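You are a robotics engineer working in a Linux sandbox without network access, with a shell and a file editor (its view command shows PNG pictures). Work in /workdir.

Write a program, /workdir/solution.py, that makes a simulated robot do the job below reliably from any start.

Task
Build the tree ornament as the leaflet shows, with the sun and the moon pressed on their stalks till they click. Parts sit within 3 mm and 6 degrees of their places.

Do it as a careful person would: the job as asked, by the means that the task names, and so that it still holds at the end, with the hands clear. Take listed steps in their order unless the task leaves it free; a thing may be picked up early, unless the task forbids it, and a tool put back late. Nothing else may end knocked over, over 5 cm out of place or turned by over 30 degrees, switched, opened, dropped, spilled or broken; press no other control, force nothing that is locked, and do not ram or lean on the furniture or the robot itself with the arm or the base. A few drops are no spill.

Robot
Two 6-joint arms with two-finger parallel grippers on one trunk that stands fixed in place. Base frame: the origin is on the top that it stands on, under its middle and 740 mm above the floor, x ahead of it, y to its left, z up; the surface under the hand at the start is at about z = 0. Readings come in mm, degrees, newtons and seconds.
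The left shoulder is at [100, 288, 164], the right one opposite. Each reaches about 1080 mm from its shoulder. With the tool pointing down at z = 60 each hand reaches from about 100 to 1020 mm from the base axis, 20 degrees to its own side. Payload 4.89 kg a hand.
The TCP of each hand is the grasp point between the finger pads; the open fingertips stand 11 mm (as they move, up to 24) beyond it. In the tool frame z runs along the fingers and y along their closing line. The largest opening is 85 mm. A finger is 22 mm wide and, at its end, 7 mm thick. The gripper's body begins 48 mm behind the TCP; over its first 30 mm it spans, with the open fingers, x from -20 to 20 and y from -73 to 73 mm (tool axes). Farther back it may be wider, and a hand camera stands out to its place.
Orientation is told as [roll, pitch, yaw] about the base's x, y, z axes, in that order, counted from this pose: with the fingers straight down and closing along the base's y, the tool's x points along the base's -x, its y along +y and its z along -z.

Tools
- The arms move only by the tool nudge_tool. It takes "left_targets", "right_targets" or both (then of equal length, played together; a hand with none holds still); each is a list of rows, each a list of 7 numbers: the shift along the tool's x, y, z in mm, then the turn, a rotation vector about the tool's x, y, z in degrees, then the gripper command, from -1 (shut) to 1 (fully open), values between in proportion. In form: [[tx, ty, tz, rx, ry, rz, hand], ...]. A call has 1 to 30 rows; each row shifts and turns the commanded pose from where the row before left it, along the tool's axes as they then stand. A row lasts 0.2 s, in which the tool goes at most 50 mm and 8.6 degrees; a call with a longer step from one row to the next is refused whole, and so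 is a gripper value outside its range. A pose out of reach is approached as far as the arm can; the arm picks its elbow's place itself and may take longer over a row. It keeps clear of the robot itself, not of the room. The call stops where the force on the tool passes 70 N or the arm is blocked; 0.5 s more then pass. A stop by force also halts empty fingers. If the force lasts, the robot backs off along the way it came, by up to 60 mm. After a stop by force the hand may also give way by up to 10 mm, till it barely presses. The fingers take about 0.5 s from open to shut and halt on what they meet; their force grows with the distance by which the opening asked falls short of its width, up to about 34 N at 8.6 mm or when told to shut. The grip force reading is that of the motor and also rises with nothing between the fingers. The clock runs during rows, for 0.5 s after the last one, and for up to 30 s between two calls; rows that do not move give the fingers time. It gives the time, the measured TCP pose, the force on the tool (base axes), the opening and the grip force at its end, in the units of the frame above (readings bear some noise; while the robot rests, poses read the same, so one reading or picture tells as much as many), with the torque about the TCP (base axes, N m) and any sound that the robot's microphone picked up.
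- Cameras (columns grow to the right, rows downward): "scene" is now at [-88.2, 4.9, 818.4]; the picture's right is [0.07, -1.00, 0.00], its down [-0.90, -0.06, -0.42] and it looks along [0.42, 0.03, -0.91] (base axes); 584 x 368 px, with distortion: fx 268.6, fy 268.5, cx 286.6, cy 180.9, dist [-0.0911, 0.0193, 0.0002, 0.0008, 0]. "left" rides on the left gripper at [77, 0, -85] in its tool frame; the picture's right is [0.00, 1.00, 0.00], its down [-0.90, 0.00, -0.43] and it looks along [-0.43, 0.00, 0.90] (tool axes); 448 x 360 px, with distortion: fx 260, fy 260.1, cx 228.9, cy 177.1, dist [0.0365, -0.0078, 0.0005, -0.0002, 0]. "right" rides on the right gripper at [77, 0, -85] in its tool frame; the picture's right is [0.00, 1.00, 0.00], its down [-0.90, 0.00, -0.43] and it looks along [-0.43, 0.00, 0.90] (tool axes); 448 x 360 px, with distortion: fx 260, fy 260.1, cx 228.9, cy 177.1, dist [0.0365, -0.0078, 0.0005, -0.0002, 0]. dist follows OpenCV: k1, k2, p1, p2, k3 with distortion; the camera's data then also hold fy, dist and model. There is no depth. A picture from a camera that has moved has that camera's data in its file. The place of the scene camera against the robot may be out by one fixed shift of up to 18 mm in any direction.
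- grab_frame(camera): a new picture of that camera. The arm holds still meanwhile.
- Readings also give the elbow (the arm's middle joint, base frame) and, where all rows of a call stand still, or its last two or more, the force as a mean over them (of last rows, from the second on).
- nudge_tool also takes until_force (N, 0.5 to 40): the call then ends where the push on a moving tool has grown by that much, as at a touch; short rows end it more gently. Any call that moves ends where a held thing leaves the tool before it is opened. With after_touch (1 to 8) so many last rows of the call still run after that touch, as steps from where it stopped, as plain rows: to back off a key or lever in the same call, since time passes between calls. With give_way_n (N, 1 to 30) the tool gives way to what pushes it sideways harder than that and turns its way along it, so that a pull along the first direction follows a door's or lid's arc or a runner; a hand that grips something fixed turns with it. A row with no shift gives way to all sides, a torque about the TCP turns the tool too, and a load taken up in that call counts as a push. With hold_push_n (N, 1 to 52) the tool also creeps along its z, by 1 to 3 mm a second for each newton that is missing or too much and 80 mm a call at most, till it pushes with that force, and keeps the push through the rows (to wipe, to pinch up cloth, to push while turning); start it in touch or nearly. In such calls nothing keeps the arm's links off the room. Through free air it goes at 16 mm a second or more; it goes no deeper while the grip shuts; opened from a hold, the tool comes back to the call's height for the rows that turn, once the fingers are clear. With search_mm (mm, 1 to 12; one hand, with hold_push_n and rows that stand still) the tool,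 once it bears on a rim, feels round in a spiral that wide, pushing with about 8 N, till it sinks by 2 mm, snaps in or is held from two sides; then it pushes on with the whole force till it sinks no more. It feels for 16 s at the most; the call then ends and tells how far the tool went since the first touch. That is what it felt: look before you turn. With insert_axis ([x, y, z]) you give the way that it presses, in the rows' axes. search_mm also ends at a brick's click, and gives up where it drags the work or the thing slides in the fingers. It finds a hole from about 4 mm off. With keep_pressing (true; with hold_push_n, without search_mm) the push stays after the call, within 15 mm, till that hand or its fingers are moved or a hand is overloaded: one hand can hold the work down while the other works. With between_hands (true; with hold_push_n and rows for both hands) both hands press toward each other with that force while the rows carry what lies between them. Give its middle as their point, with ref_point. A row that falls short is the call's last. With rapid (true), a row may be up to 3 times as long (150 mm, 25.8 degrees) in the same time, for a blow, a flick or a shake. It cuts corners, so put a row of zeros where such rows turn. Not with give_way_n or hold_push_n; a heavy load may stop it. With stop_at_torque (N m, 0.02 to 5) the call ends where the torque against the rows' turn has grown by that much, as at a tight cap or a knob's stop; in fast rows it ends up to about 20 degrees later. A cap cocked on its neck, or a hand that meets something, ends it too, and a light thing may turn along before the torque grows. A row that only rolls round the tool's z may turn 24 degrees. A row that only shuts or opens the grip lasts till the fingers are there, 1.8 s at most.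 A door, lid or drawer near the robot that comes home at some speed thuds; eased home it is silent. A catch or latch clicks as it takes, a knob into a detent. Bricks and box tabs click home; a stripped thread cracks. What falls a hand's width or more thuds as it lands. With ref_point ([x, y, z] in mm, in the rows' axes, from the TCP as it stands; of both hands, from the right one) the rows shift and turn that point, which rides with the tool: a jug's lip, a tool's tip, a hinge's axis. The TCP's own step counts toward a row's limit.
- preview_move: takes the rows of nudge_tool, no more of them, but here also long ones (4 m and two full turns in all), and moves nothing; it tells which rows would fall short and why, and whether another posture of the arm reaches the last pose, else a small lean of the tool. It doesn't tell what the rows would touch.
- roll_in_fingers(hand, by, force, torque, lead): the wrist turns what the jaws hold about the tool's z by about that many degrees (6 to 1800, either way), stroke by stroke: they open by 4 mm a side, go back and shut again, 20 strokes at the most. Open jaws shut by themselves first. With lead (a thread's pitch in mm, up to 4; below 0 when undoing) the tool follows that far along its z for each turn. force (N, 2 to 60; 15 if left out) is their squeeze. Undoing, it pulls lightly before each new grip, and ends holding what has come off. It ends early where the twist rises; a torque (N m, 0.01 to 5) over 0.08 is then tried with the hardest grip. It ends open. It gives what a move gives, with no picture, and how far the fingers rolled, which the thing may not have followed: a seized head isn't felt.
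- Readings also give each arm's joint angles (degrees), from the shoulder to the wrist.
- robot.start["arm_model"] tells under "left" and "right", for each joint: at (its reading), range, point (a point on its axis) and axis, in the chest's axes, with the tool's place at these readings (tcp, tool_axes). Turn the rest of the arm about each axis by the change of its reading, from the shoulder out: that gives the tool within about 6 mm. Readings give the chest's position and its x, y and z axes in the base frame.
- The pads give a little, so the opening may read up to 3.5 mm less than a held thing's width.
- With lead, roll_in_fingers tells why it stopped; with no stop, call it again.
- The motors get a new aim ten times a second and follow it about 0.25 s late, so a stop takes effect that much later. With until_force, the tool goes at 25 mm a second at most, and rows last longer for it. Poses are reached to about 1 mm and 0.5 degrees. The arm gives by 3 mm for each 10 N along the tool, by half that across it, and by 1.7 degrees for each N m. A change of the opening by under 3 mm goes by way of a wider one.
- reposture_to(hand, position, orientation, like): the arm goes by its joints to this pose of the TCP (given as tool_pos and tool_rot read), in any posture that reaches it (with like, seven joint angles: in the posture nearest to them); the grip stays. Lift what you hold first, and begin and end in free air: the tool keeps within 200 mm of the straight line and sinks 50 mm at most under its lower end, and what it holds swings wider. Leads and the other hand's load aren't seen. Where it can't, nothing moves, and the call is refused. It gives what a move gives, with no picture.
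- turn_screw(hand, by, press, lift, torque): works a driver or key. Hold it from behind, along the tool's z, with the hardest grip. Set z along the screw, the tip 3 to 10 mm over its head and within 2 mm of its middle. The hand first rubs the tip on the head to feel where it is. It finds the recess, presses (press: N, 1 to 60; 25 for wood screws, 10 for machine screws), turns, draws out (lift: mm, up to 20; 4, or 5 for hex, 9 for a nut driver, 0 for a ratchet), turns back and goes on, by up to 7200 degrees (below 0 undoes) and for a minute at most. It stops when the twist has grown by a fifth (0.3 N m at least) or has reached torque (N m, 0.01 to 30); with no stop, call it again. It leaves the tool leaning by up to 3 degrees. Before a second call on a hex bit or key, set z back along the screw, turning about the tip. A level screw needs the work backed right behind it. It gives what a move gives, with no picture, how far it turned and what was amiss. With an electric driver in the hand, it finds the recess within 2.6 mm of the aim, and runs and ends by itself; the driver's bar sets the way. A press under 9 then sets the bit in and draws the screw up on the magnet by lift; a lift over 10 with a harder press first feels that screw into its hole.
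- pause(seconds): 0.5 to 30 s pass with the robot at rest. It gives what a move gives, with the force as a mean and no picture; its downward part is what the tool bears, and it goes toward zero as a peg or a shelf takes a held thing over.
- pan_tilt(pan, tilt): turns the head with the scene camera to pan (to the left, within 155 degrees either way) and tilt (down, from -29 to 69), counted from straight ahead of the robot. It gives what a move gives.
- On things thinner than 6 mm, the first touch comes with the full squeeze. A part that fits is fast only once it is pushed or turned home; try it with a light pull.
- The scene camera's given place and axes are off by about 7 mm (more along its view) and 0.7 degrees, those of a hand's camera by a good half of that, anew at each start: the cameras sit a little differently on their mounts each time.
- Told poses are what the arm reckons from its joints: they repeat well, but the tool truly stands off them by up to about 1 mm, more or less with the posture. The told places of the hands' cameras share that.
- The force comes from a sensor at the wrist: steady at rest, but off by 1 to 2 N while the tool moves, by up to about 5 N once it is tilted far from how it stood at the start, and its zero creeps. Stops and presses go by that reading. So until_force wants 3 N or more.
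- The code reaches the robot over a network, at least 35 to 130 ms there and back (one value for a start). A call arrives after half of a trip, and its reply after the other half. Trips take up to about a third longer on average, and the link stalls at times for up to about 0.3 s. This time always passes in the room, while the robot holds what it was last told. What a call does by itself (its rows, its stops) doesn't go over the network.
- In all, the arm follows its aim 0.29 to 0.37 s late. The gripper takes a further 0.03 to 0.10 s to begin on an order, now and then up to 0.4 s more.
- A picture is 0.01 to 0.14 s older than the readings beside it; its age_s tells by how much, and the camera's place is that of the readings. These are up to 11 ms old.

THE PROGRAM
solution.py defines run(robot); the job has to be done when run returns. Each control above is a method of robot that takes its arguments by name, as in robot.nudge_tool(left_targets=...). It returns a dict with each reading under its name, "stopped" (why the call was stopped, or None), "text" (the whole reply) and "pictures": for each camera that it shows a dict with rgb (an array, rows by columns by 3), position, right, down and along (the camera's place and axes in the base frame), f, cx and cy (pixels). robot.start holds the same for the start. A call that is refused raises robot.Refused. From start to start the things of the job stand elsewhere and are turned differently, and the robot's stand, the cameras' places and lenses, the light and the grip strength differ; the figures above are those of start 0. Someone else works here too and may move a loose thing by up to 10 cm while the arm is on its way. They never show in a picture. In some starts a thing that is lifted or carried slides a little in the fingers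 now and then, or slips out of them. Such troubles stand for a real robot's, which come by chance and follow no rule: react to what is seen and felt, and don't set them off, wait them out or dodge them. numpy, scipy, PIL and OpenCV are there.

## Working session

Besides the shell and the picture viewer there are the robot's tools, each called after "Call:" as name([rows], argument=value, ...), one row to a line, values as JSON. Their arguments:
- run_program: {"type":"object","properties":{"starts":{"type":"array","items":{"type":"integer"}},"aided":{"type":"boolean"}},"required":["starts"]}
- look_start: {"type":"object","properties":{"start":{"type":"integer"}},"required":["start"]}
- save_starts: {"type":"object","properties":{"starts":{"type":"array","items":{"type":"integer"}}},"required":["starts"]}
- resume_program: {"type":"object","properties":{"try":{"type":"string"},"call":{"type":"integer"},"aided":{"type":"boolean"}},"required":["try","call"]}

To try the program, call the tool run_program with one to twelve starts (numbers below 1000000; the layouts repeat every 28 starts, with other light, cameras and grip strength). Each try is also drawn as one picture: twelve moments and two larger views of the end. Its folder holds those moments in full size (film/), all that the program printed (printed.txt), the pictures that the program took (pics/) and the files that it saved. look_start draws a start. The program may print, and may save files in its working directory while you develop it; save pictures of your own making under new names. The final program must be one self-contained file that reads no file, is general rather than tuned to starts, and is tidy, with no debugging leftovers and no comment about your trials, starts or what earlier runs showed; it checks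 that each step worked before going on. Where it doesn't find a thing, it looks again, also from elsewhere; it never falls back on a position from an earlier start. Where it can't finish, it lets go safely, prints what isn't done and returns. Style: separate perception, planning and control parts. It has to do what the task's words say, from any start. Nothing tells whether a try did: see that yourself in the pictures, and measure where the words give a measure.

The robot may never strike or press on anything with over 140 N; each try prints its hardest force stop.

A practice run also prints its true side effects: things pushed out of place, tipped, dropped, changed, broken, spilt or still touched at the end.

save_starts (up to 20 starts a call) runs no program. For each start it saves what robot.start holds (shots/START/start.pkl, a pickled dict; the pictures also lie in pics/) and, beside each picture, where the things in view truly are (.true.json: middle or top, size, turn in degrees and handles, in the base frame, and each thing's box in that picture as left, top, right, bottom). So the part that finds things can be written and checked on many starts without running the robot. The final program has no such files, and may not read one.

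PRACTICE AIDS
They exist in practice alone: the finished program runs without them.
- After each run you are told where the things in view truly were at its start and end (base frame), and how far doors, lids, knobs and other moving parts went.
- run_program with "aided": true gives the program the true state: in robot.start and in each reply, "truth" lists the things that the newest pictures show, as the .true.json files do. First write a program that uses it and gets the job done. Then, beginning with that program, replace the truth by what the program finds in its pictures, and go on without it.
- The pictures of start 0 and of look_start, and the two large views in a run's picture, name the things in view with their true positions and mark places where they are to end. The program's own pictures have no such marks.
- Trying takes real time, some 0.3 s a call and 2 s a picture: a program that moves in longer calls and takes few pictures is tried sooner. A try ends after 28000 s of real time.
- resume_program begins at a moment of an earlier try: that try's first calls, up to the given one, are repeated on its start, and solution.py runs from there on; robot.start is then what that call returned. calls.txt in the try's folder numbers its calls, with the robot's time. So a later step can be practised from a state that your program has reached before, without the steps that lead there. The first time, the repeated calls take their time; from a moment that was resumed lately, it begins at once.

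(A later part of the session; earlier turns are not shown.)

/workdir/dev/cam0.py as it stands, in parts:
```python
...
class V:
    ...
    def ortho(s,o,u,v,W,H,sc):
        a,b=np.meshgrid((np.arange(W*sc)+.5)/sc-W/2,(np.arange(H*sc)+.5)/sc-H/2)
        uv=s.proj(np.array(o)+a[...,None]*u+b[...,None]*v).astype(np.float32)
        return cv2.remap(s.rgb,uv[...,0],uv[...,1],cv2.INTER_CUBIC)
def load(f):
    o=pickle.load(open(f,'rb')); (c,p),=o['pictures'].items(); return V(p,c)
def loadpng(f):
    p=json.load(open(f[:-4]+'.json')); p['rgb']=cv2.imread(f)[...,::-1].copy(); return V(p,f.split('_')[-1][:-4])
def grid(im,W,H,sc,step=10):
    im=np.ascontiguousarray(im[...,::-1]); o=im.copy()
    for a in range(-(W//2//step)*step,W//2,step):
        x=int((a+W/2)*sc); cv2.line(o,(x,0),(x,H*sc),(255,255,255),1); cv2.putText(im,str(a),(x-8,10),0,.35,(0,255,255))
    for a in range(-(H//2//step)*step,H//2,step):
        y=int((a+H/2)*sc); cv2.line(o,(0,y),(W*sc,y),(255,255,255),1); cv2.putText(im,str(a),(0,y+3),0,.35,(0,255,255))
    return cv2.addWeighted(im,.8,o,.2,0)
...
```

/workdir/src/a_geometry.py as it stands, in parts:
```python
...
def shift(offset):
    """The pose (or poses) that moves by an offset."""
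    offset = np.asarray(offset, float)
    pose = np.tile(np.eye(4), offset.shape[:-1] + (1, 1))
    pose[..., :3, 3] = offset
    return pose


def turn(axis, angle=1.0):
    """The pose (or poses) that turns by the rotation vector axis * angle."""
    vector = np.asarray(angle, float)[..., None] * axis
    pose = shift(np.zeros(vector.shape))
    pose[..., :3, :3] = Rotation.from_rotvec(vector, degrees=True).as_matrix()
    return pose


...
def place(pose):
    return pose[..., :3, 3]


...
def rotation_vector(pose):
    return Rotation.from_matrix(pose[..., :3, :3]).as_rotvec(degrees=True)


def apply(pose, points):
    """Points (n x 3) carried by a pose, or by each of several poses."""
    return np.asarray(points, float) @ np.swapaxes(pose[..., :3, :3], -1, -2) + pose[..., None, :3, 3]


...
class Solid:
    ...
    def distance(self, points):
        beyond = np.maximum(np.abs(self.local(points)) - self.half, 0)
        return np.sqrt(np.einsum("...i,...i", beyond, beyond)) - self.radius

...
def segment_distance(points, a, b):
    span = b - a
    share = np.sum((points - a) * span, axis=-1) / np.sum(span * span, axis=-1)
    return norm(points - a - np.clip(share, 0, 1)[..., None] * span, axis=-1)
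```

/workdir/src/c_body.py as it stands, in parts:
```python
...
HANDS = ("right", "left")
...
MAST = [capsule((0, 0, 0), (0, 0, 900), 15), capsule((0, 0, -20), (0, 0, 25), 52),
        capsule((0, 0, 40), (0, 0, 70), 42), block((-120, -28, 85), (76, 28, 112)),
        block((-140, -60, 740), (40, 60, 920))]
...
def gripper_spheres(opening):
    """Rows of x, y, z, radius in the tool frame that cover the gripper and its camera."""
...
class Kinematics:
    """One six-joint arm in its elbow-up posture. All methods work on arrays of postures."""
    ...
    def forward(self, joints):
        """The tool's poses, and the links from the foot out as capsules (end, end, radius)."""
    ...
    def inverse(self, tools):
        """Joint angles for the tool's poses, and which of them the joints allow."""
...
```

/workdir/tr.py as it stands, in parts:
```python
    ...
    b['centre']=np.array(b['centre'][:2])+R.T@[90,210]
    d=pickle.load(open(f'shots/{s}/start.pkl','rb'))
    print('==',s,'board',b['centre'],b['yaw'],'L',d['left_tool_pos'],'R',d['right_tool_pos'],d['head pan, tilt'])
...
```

View /workdir/runs/009_start8/film.png

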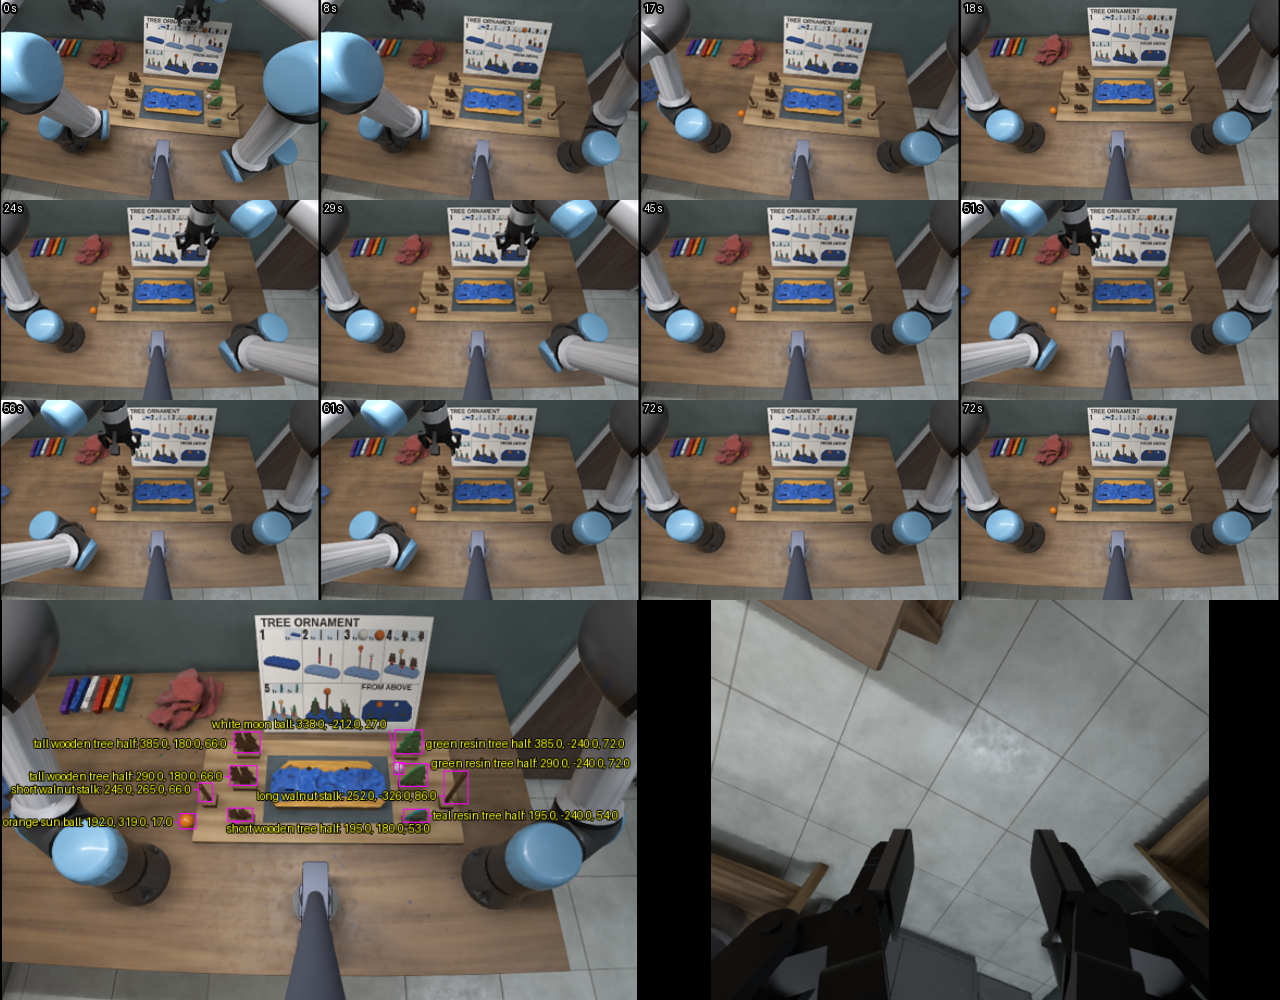

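```bash
cd /workdir && python dev/mont.py v/m.png 1 2 0 runs/009_start8/pics/009_scene.png runs/009_start8/pics/000_scene.png; cat dev/mont.py
```

```text
#!/usr/bin/env python3
# mont.py out cols scale rot files...
import sys,cv2,numpy as np,os
out,cols,sc,rot=sys.argv[1],int(sys.argv[2]),float(sys.argv[3]),int(sys.argv[4])
ims=[]
for f in sys.argv[5:]:
    im=cv2.imread(f)
    if rot: im=im[::-1,::-1].copy()
    im=cv2.resize(im,None,fx=sc,fy=sc,interpolation=cv2.INTER_CUBIC if sc>=1 else cv2.INTER_AREA)
    cv2.putText(im,os.path.basename(f)[:-4],(5,18),0,0.55,(0,255,255),1); ims.append(im)
H=max(i.shape[0] for i in ims);W=max(i.shape[1] for i in ims)
ims=[np.pad(i,((0,H-i.shape[0]),(0,W-i.shape[1]),(0,0))) for i in ims]
while len(ims)%cols: ims.append(np.zeros_like(ims[0]))
cv2.imwrite(out,np.vstack([np.hstack(ims[r:r+cols]) for r in range(0,len(ims),cols)]))
```

View /workdir/v/m.png

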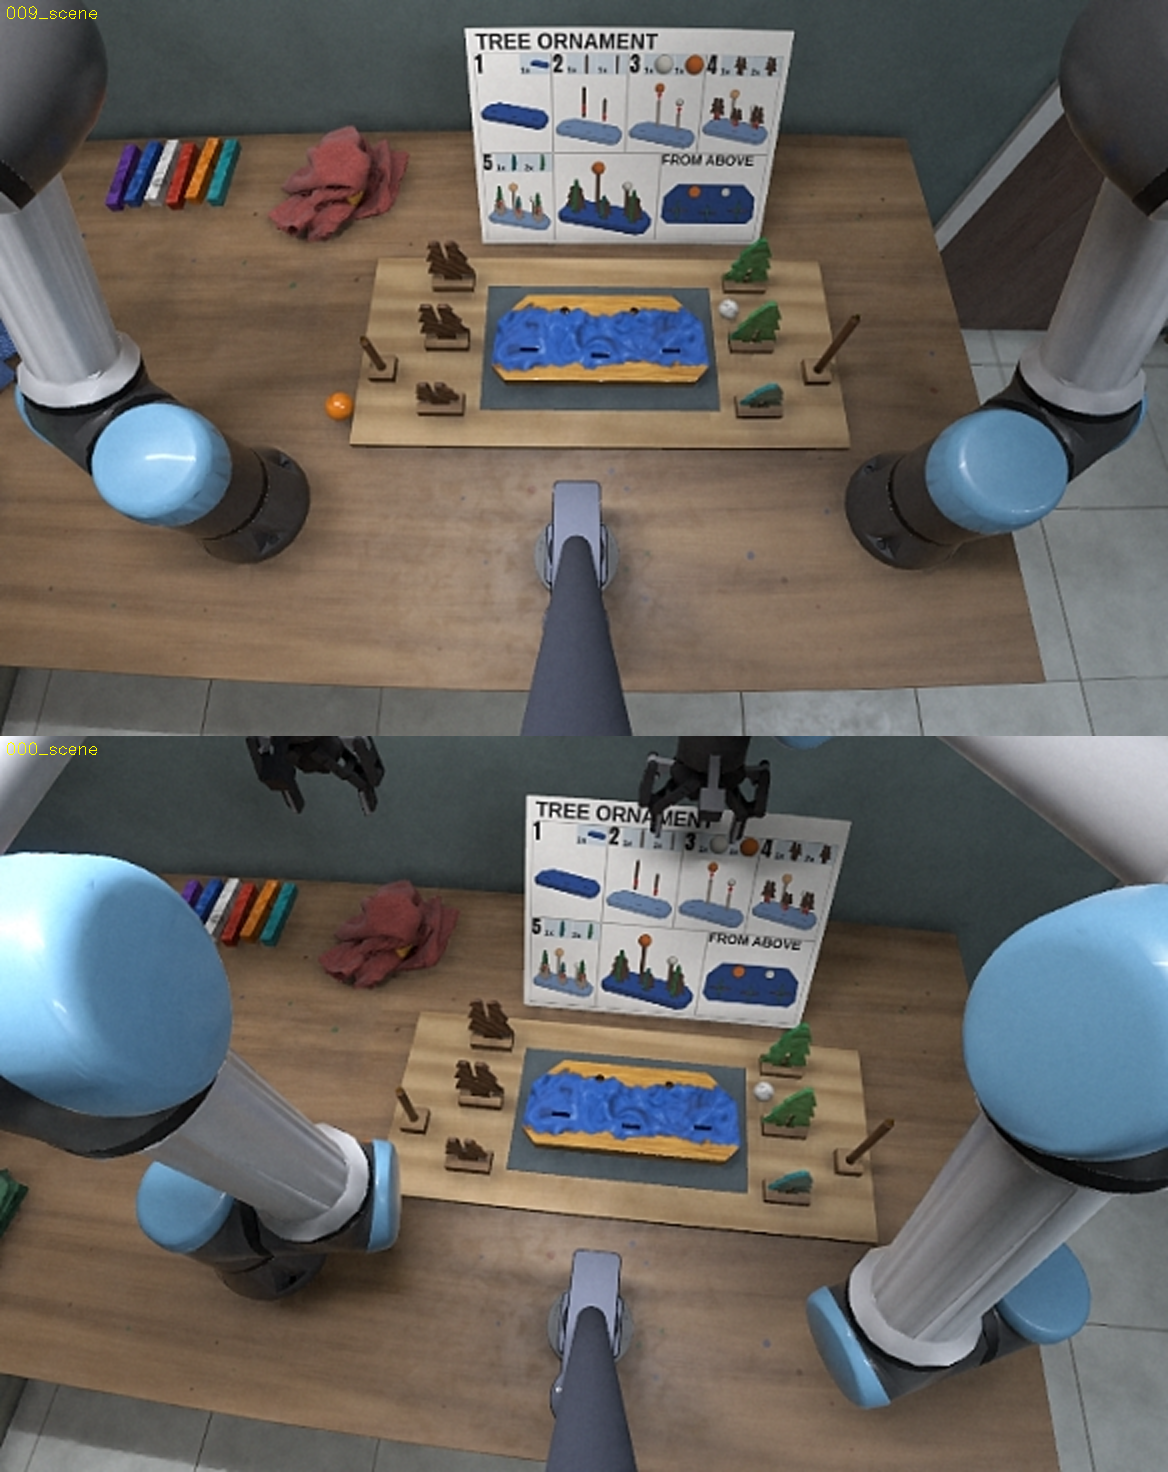

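```bash
cd /workdir && cat > dev/t5.py <<'E'
import pickle,re,collections
exec(open('src/a_geometry.py').read()); exec(open('src/c_body.py').read())
c=collections.Counter()
for s in (8,12):
    st=pickle.load(open(f'shots/{s}/start.pkl','rb'))
    for h,ps,t in pickle.load(open(f'runs/009_start{s}/prev.dat','rb')):
        c[re.sub(r'[-\d.]+','N',t)[:230]]+=1
for k,v in c.most_common(14): print(v,k)
d=pickle.load(open(f'runs/009_start8/prev.dat','rb'))
print([t for h,p,t in d if 'short' in t][:4])
E
python dev/t5.py
```

```text
484 every row is in reach
31 right hand would fall short: row N (row N: the arm would meet the robot's body; short by N mm and N degrees; no clear posture reaches the last pose from here; it does with the tool turned by [N, N, N] degrees about the base axes)
26 left hand would fall short: row N (row N: the arm would meet the robot's body; short by N mm and N degrees; no clear posture reaches the last pose from here; it does with the tool turned by [N, N, N] degrees about the base axes)
11 left hand would fall short: row N, N (row N: the arm would meet the robot's body; short by N mm and N degrees; no clear posture reaches the last pose from here; it does with the tool turned by [N, N, N] degrees about the base axes
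10 right hand would fall short: row N (row N: the arm would meet the robot's body; short by N mm and N degrees; no clear posture reaches the last pose from here)
10 right hand would fall short: row N, N (row N: the arm would meet the robot's body; short by N mm and N degrees; no clear posture reaches the last pose from here; it does with the tool turned by [N, N, N] degrees about the base axe
7 left hand would fall short: row N, N (row N: the arm would meet the robot's body; short by N mm and N degrees; no clear posture reaches the last pose from here)
7 left hand would fall short: row N (row N: the arm would meet the robot's body; short by N mm and N degrees; no clear posture reaches the last pose from here)
4 right hand would fall short: row N, N (row N: the arm would meet the robot's body; short by N mm and N degrees; no clear posture reaches the last pose from here)
4 left hand would fall short: row N, N, N (row N: the arm would meet the robot's body; short by N mm and N degrees; no clear posture reaches the last pose from here; it does with the tool turned by [N, N, N] degrees about the base a
2 right hand would fall short: row N, N, N (row N: the arm would meet the robot's body; short by N mm and N degrees; no clear posture reaches the last pose from here)
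1 right hand would fall short: row N, N, N (row N: the arm would meet the robot's body; short by N mm and N degrees; no clear posture reaches the last pose from here; it does with the tool turned by [N, N, N] degrees about the base 
1 right hand would fall short: row N, N, N, N (row N: the arm would meet the robot's body; short by N mm and N degrees; no clear posture reaches the last pose from here)
1 right hand would fall short: row N, N, N, N (row N: the arm would meet the robot's body; short by N mm and N degrees; no clear posture reaches the last pose from here; it does with the tool turned by [N, N, N] degrees about the ba
["right hand would fall short: row 8 (row 8: the arm would meet the robot's body; short by 43.0 mm and 27.0 degrees; no clear posture reaches the last pose from here)", "right hand would fall short: row 8 (row 8: the arm would meet the robot's body; short by 41.0 mm and 12.0 degrees; no clear posture reaches the last pose from here)", "right hand would fall short: row 8 (row 8: the arm would meet the robot's body; short by 47.0 mm and 16.0 degrees; no clear posture reaches the last pose from here)", "right hand would fall short: row 7, 8 (row 7: the arm would meet the robot's body; short by 11.0 mm and 4.0 degrees; no clear posture reaches the last pose from here)"]
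```

```bash
cd /workdir && cat > dev/t5.py <<'E'
import pickle,re,collections
exec(open('src/a_geometry.py').read()); exec(open('src/c_body.py').read())
np.set_printoptions(precision=0,suppress=True,linewidth=200)
S=gripper_spheres(51)
def gaps(k,T):
    q,ok=k.inverse(T); tool,links=k.forward(q)
    c=apply(tool,S[:,:3])[0]; r=S[:,3]
    own=[(segment_distance(c,a[0],b[0])-r-rr).min() for a,b,rr in links[:6]]
    mast=[(m.distance(c)-r).min() for m in MAST]
    # links against mast
    lm=[min((m.distance(np.linspace(a[0],b[0],12))-rr).min() for m in MAST) for a,b,rr in links[3:]]
    # wrist against own
    wr=[min((segment_distance(np.linspace(a[0],b[0],8),a2[0],b2[0])-rr-r2).min() for a2,b2,r2 in links[:4]) for a,b,rr in links[6:]]
    return np.r_[own,mast,lm,wr]
names=['g-foot','g-base','g-sh','g-upper','g-elb','g-fore','g-pole','g-m1','g-m2','g-clamp','g-head','upper-m','elb-m','fore-m','w1-m','w2-m','w3-m','w1-own','w2-own','w3-own']
good=[];bad=[]
for s in (8,12):
    st=pickle.load(open(f'shots/{s}/start.pkl','rb')); K={h:Kinematics(h,st) for h in HANDS}
    for h,ps,t in pickle.load(open(f'runs/009_start{s}/prev.dat','rb')):
        m=re.search(r'\(row (\d): .*?short by ([\d.]+) mm and ([\d.]+)',t)
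        if not m: good+= [gaps(K[h],p) for p in ps[-3:]]
        else:
            i=int(m[1]); d=float(m[2]); D=inv(ps[i-1])@ps[i]; f=1-d/norm(place(D))
            T=ps[i-1]@shift(place(D)*f)@turn(rotation_vector(D),f); g=gaps(K[h],T); g2=gaps(K[h],ps[i]); bad.append((names[g.argmin()],g.min(),g2.min(),f,place(T)))
good=np.array(good)
for n,g in zip(names,good.T): print(n,np.sort(g)[:8])
by=collections.defaultdict(list)
for b in bad: by[b[0]].append(b)
for n,L in by.items(): print(n,'stop',np.sort([b[1] for b in L]),'\n   target',np.sort([b[2] for b in L]))
E
python dev/t5.py
```

```text
g-foot [42. 43. 43. 48. 49. 56. 67. 71.]
g-base [21. 23. 35. 37. 40. 47. 49. 51.]
g-sh [11. 13. 15. 18. 20. 20. 23. 25.]
g-upper [36. 37. 39. 39. 39. 41. 41. 41.]
g-elb [341. 342. 343. 344. 345. 345. 346. 346.]
g-fore [39. 46. 49. 49. 49. 51. 52. 56.]
g-pole [-24. -18. -12. -10.  -7.  -7.  -5.  -5.]
g-m1 [ 3.  9. 11. 12. 15. 16. 18. 19.]
g-m2 [-2.  0.  2.  8.  9. 10. 11. 11.]
g-clamp [-13. -12. -12. -12. -12. -11.  -9.  -8.]
g-head [337. 339. 341. 343. 344. 344. 347. 348.]
upper-m [45. 47. 54. 56. 58. 61. 68. 70.]
elb-m [35. 40. 45. 46. 50. 53. 56. 57.]
fore-m [-30.  21.  23.  26.  27.  45.  46.  46.]
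w1-m [-40. -23. -21. -19. -19. -16. -11.  -6.]
w2-m [-54. -47. -43. -34. -32. -32. -31. -31.]
w3-m [-37. -31. -19. -18. -15. -12.  -8.  -4.]
w1-own [36. 37. 42. 42. 43. 44. 45. 50.]
w2-own [31. 33. 34. 36. 39. 40. 43. 45.]
w3-own [71. 73. 78. 82. 85. 88. 90. 90.]
g-sh stop [10. 13. 14. 14. 16. 16. 17. 17. 17. 17. 17. 17. 18. 19. 19. 20. 21. 21. 21. 21. 22. 22. 23. 24. 25. 25. 26. 26. 27. 27. 27. 27. 28. 28. 29. 29. 30. 30. 31. 34. 36.] 
   target [-25. -13. -11.  -8.  -7.  -4.  -4.  -3.  -3.  -2.  -0.   3.   3.   4.   4.   4.   5.   5.   6.   7.   7.   9.  10.  10.  10.  11.  13.  14.  15.  15.  17.  17.  18.  19.  19.  22.  23.  24.  26.
  28.  28.]
w2-m stop [-54. -53. -53. -52. -51. -51. -50. -49. -48. -48. -48. -47. -46. -44. -44. -43. -43. -42. -42. -41. -40. -39. -34. -34. -34. -30. -27. -26. -22. -18. -16.  -8.  -7.] 
   target [-51. -50. -49. -48. -48. -47. -46. -45. -44. -44. -43. -42. -42. -41. -40. -40. -37. -34. -30. -30. -29. -27. -24. -23. -23. -23. -22. -22. -20. -14. -14. -11.  -3.]
w3-m stop [-55. -48. -43. -42. -33. -29. -26. -24.] 
   target [-49. -48. -47. -44. -33. -17. -16.  -6.]
w2-own stop [28. 30. 30. 35.] 
   target [19. 20. 24. 32.]
w1-m stop [-48. -46. -46.] 
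   target [-47. -46. -44.]
g-clamp stop [-21. -12. -12. -12. -12. -12. -12. -12. -11. -10.  -9.  -8.] 
   target [-33. -33. -31. -22. -21. -18. -15. -15. -12. -12. -12.  -9.]
g-pole stop [-29. -28. -26. -23. -22. -22. -21. -19. -18. -18. -18. -17. -15. -10.  -8.] 
   target [-47. -33. -29. -26. -26. -24. -24. -22. -20. -19. -14. -13. -12.  -7.  -2.]
```

```bash
cd /workdir && cat > dev/t6.py <<'E'
import sys; sys.path.insert(0,'dev')
from cam0 import *
import collections
np.set_printoptions(precision=2,suppress=True,linewidth=200)
st=collections.defaultdict(list); tiles=collections.defaultdict(list)
for s in range(28):
  for cam in ('scene','left','right'):
    f=f'shots/{s}/pics/000_{cam}.png'; v=loadpng(f); T=json.load(open(f[:-4]+'.true.json'))['things']
    for t in T:
        if 'ball' in t['name']:
            l,u,r,d=t['box']; c=((l+r)/2,(u+d)/2); w=max(r-l,d-u)
            if w<4: continue
            tiles[(t['name'],cam=='scene')].append(cv2.resize(cv2.getRectSubPix(v.rgb,(2*w,2*w),c),(60,60),interpolation=cv2.INTER_CUBIC))
            p=np.median(cv2.getRectSubPix(v.rgb,(max(2,w//2),)*2,c).reshape(-1,3),0)
            h=cv2.cvtColor(np.float32(p)[None,None]/255,cv2.COLOR_RGB2HSV)[0,0]; st[(t['name'],cam=='scene')].append(h)
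rows=[]
for k,L in tiles.items():
    print(k,len(L)); print(np.percentile(st[k],[0,10,25,50,75,90,100],axis=0).T)
    L=L+[L[0]*0]*(-len(L)%20)
    rows+=[np.hstack(L[i:i+20]) for i in range(0,len(L),20)]
cv2.imwrite('v/m.png',np.vstack(rows)[...,::-1])
E
python dev/t6.py; ls runs/005_start2/*.pkl runs/008_start6/*.pkl runs/004_start0/*.pkl 2>/dev/null | xargs -n1 basename | tr '\n' ' '; ls runs/004_start0/pics | grep png | tr '\n' ' '
```

```text
1.pkl 10.pkl 11.pkl 12.pkl 13.pkl 14.pkl 15.pkl 2.pkl 3.pkl 4.pkl 5.pkl 6.pkl 7.pkl 8.pkl 9.pkl cal_l_-45_0.pkl cal_l_-90_0.pkl cal_l_0_-15.pkl cal_l_0_0.pkl cal_l_45_10.pkl cal_l_90_0.pkl cal_r_-135_10.pkl cal_r_-45_10.pkl cal_r_-90_0.pkl cal_r_0_-15.pkl cal_r_0_0.pkl cal_r_45_0.pkl cal_r_90_0.pkl cal_r_90_15.pkl green_face.pkl green_grip.pkl green_own.pkl green_pre.pkl green_side.pkl long_face.pkl long_grip.pkl long_own.pkl long_pre.pkl long_side.pkl scene.pkl sun0.pkl sun150.pkl sun90.pkl teal_face.pkl teal_grip.pkl teal_own.pkl teal_pre.pkl teal_side.pkl cal_l_-60.pkl cal_l_0.pkl cal_l_90.pkl cal_r_-60.pkl cal_r_0.pkl cal_r_90.pkl green.pkl grip_-90_0.pkl grip_-90_20.pkl grip_-90_50.pkl grip_-90_85.pkl grip_0_85.pkl mast1.pkl mast2.pkl moon_face-45.pkl moon_face-70.pkl moon_own.pkl own_-90_0.pkl own_-90_20.pkl own_-90_50.pkl own_-90_85.pkl own_0_85.pkl pin.pkl short_face.pkl short_own.pkl sun_face-45.pkl sun_face-70.pkl sun_own.pkl tall_face.pkl tall_own.pkl teal.pkl x.pkl 000_left.png 000_right.png 000_scene.png 004_right.png 007_right.png 009_right.png 011_right.png 013_right.png 016_right.png 018_right.png 020_right.png 022_right.png 025_right.png 028_right.png 032_right.png 034_right.png 038_left.png 039_scene.png Traceback (most recent call last):
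  File "/workdir/dev/t6.py", line 11, in <module>
    l,u,r,d=t['box']; c=((l+r)/2,(u+d)/2); w=max(r-l,d-u)
            ~^^^^^^^
KeyError: 'box'
```

View /workdir/v/m.png

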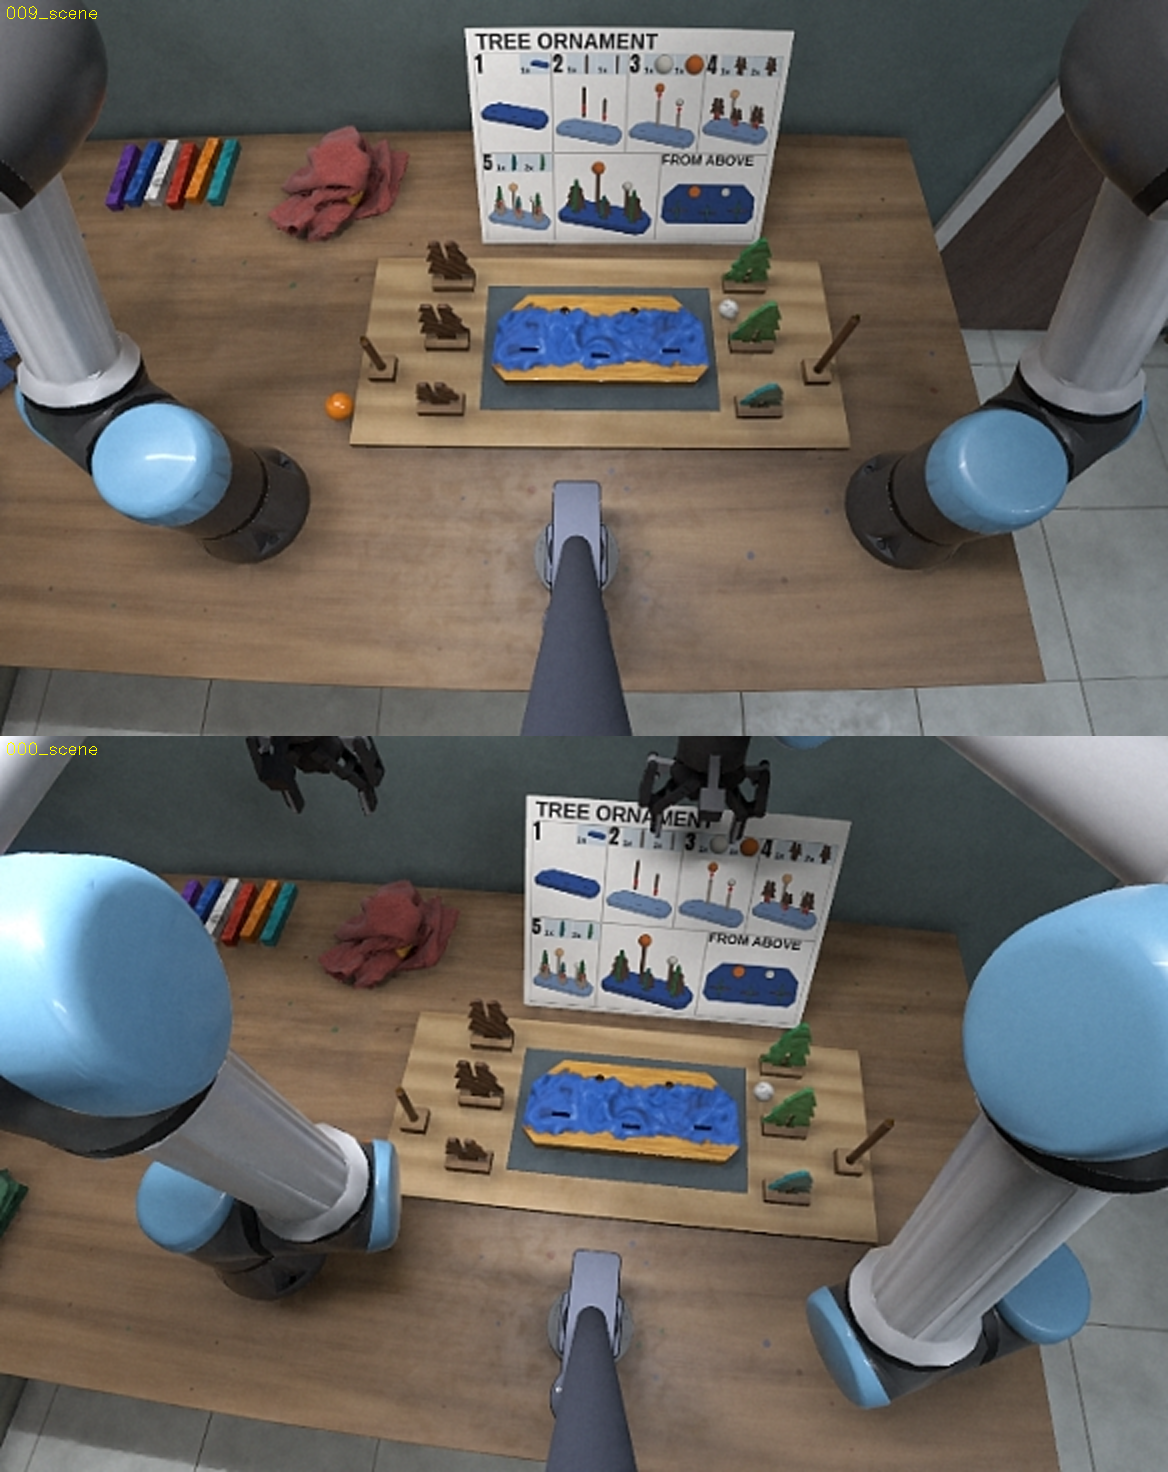

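```bash
cd /workdir && sed -i "s/if 'ball' in t\['name'\]:/if 'ball' in t['name'] and 'box' in t:/" dev/t6.py && rm v/m.png && python dev/t6.py
```

```text
('orange sun ball', True) 26
[[26.12 26.32 26.73 27.4  27.99 28.55 29.11]
 [ 0.71  0.77  0.78  0.79  0.8   0.82  0.85]
 [ 0.59  0.62  0.67  0.74  0.78  0.8   0.82]]
('white moon ball', True) 28
[[  0.    14.    27.67  37.21  42.86 132.   210.  ]
 [  0.     0.02   0.03   0.04   0.08   0.1    0.15]
 [  0.46   0.55   0.62   0.7    0.74   0.77   0.89]]
('orange sun ball', False) 5
[[27.36 27.59 27.95 28.17 28.25 30.14 31.4 ]
 [ 0.79  0.79  0.8   0.84  0.84  0.85  0.86]
 [ 0.58  0.64  0.72  0.75  0.77  0.8   0.82]]
('white moon ball', False) 8
[[ 36.    36.37  37.26  56.25 106.   189.4  202.  ]
 [  0.02   0.04   0.04   0.05   0.09   0.12   0.14]
 [  0.66   0.67   0.69   0.73   0.8    0.86   0.87]]
```

View /workdir/v/m.png

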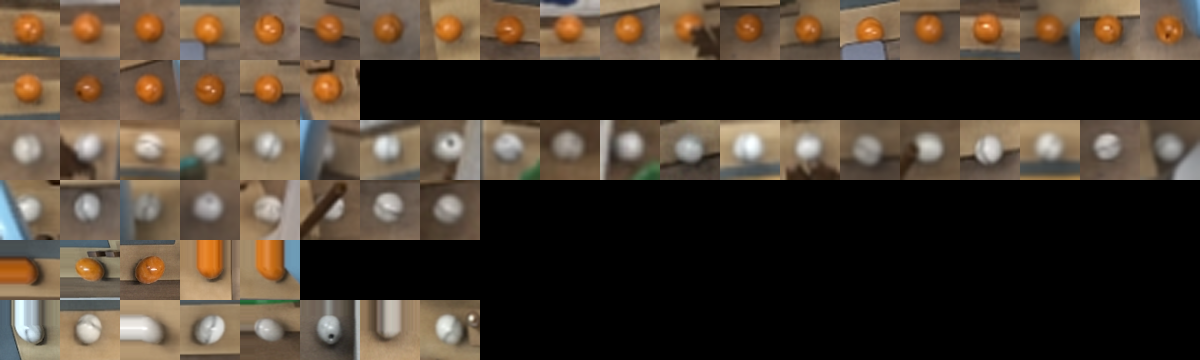

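```bash
cd /workdir && cat > dev/t7.py <<'E'
import sys; sys.path.insert(0,'dev')
from cam0 import *
np.set_printoptions(precision=2,suppress=True,linewidth=200)
# leaflet geometry: ortho of table plane and truth
ims=[]
for s in (0,3,8,10,14,19):
    f=f'shots/{s}/pics/000_scene.png'; v=loadpng(f); T={t['name']:t for t in json.load(open(f[:-4]+'.true.json'))['things']}
    l=T['ornament leaflet']; b=T['ornament parts board']['centre']; print(s,l['centre'],l['size'],l['yaw'],b)
    im=v.ortho((b[0],b[1],40),np.array([0,-1,0]),np.array([-1,0,0]),340,180,1)
    ims.append(grid(im,340,180,1,40))
cv2.imwrite('v/m.png',np.vstack([np.hstack(ims[:3]),np.hstack(ims[3:])]))
o=pickle.load(open('runs/008_start6/tall_face.pkl','rb')); print(o.keys()); print({k:v for k,v in list(o['pictures'].values())[0].items() if k!='rgb'}); print(o['truth'][:2])
E
python dev/t7.py
```

```text
0 [498.0, 51.0, 133.0] [420.0, 193.0, 265.0] -90.0 [235.0, 20.0, 15.0]
3 [530.0, 27.0, 133.0] [420.0, 193.0, 265.0] -91.0 [235.0, 20.0, 15.0]
8 [559.0, -64.0, 133.0] [420.0, 193.0, 265.0] -90.0 [285.0, -30.0, 15.0]
10 [604.0, -80.0, 133.0] [420.0, 193.0, 265.0] -91.0 [335.0, -80.0, 15.0]
14 [500.0, 1.0, 133.0] [420.0, 193.0, 265.0] -89.0 [235.0, 20.0, 15.0]Traceback (most recent call last):
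  File "/workdir/dev/t7.py", line 8, in <module>
    l=T['ornament leaflet']; b=T['ornament parts board']['centre']; print(s,l['centre'],l['size'],l['yaw'],b)
                               ~^^^^^^^^^^^^^^^^^^^^^^^^
KeyError: 'ornament parts board'
```

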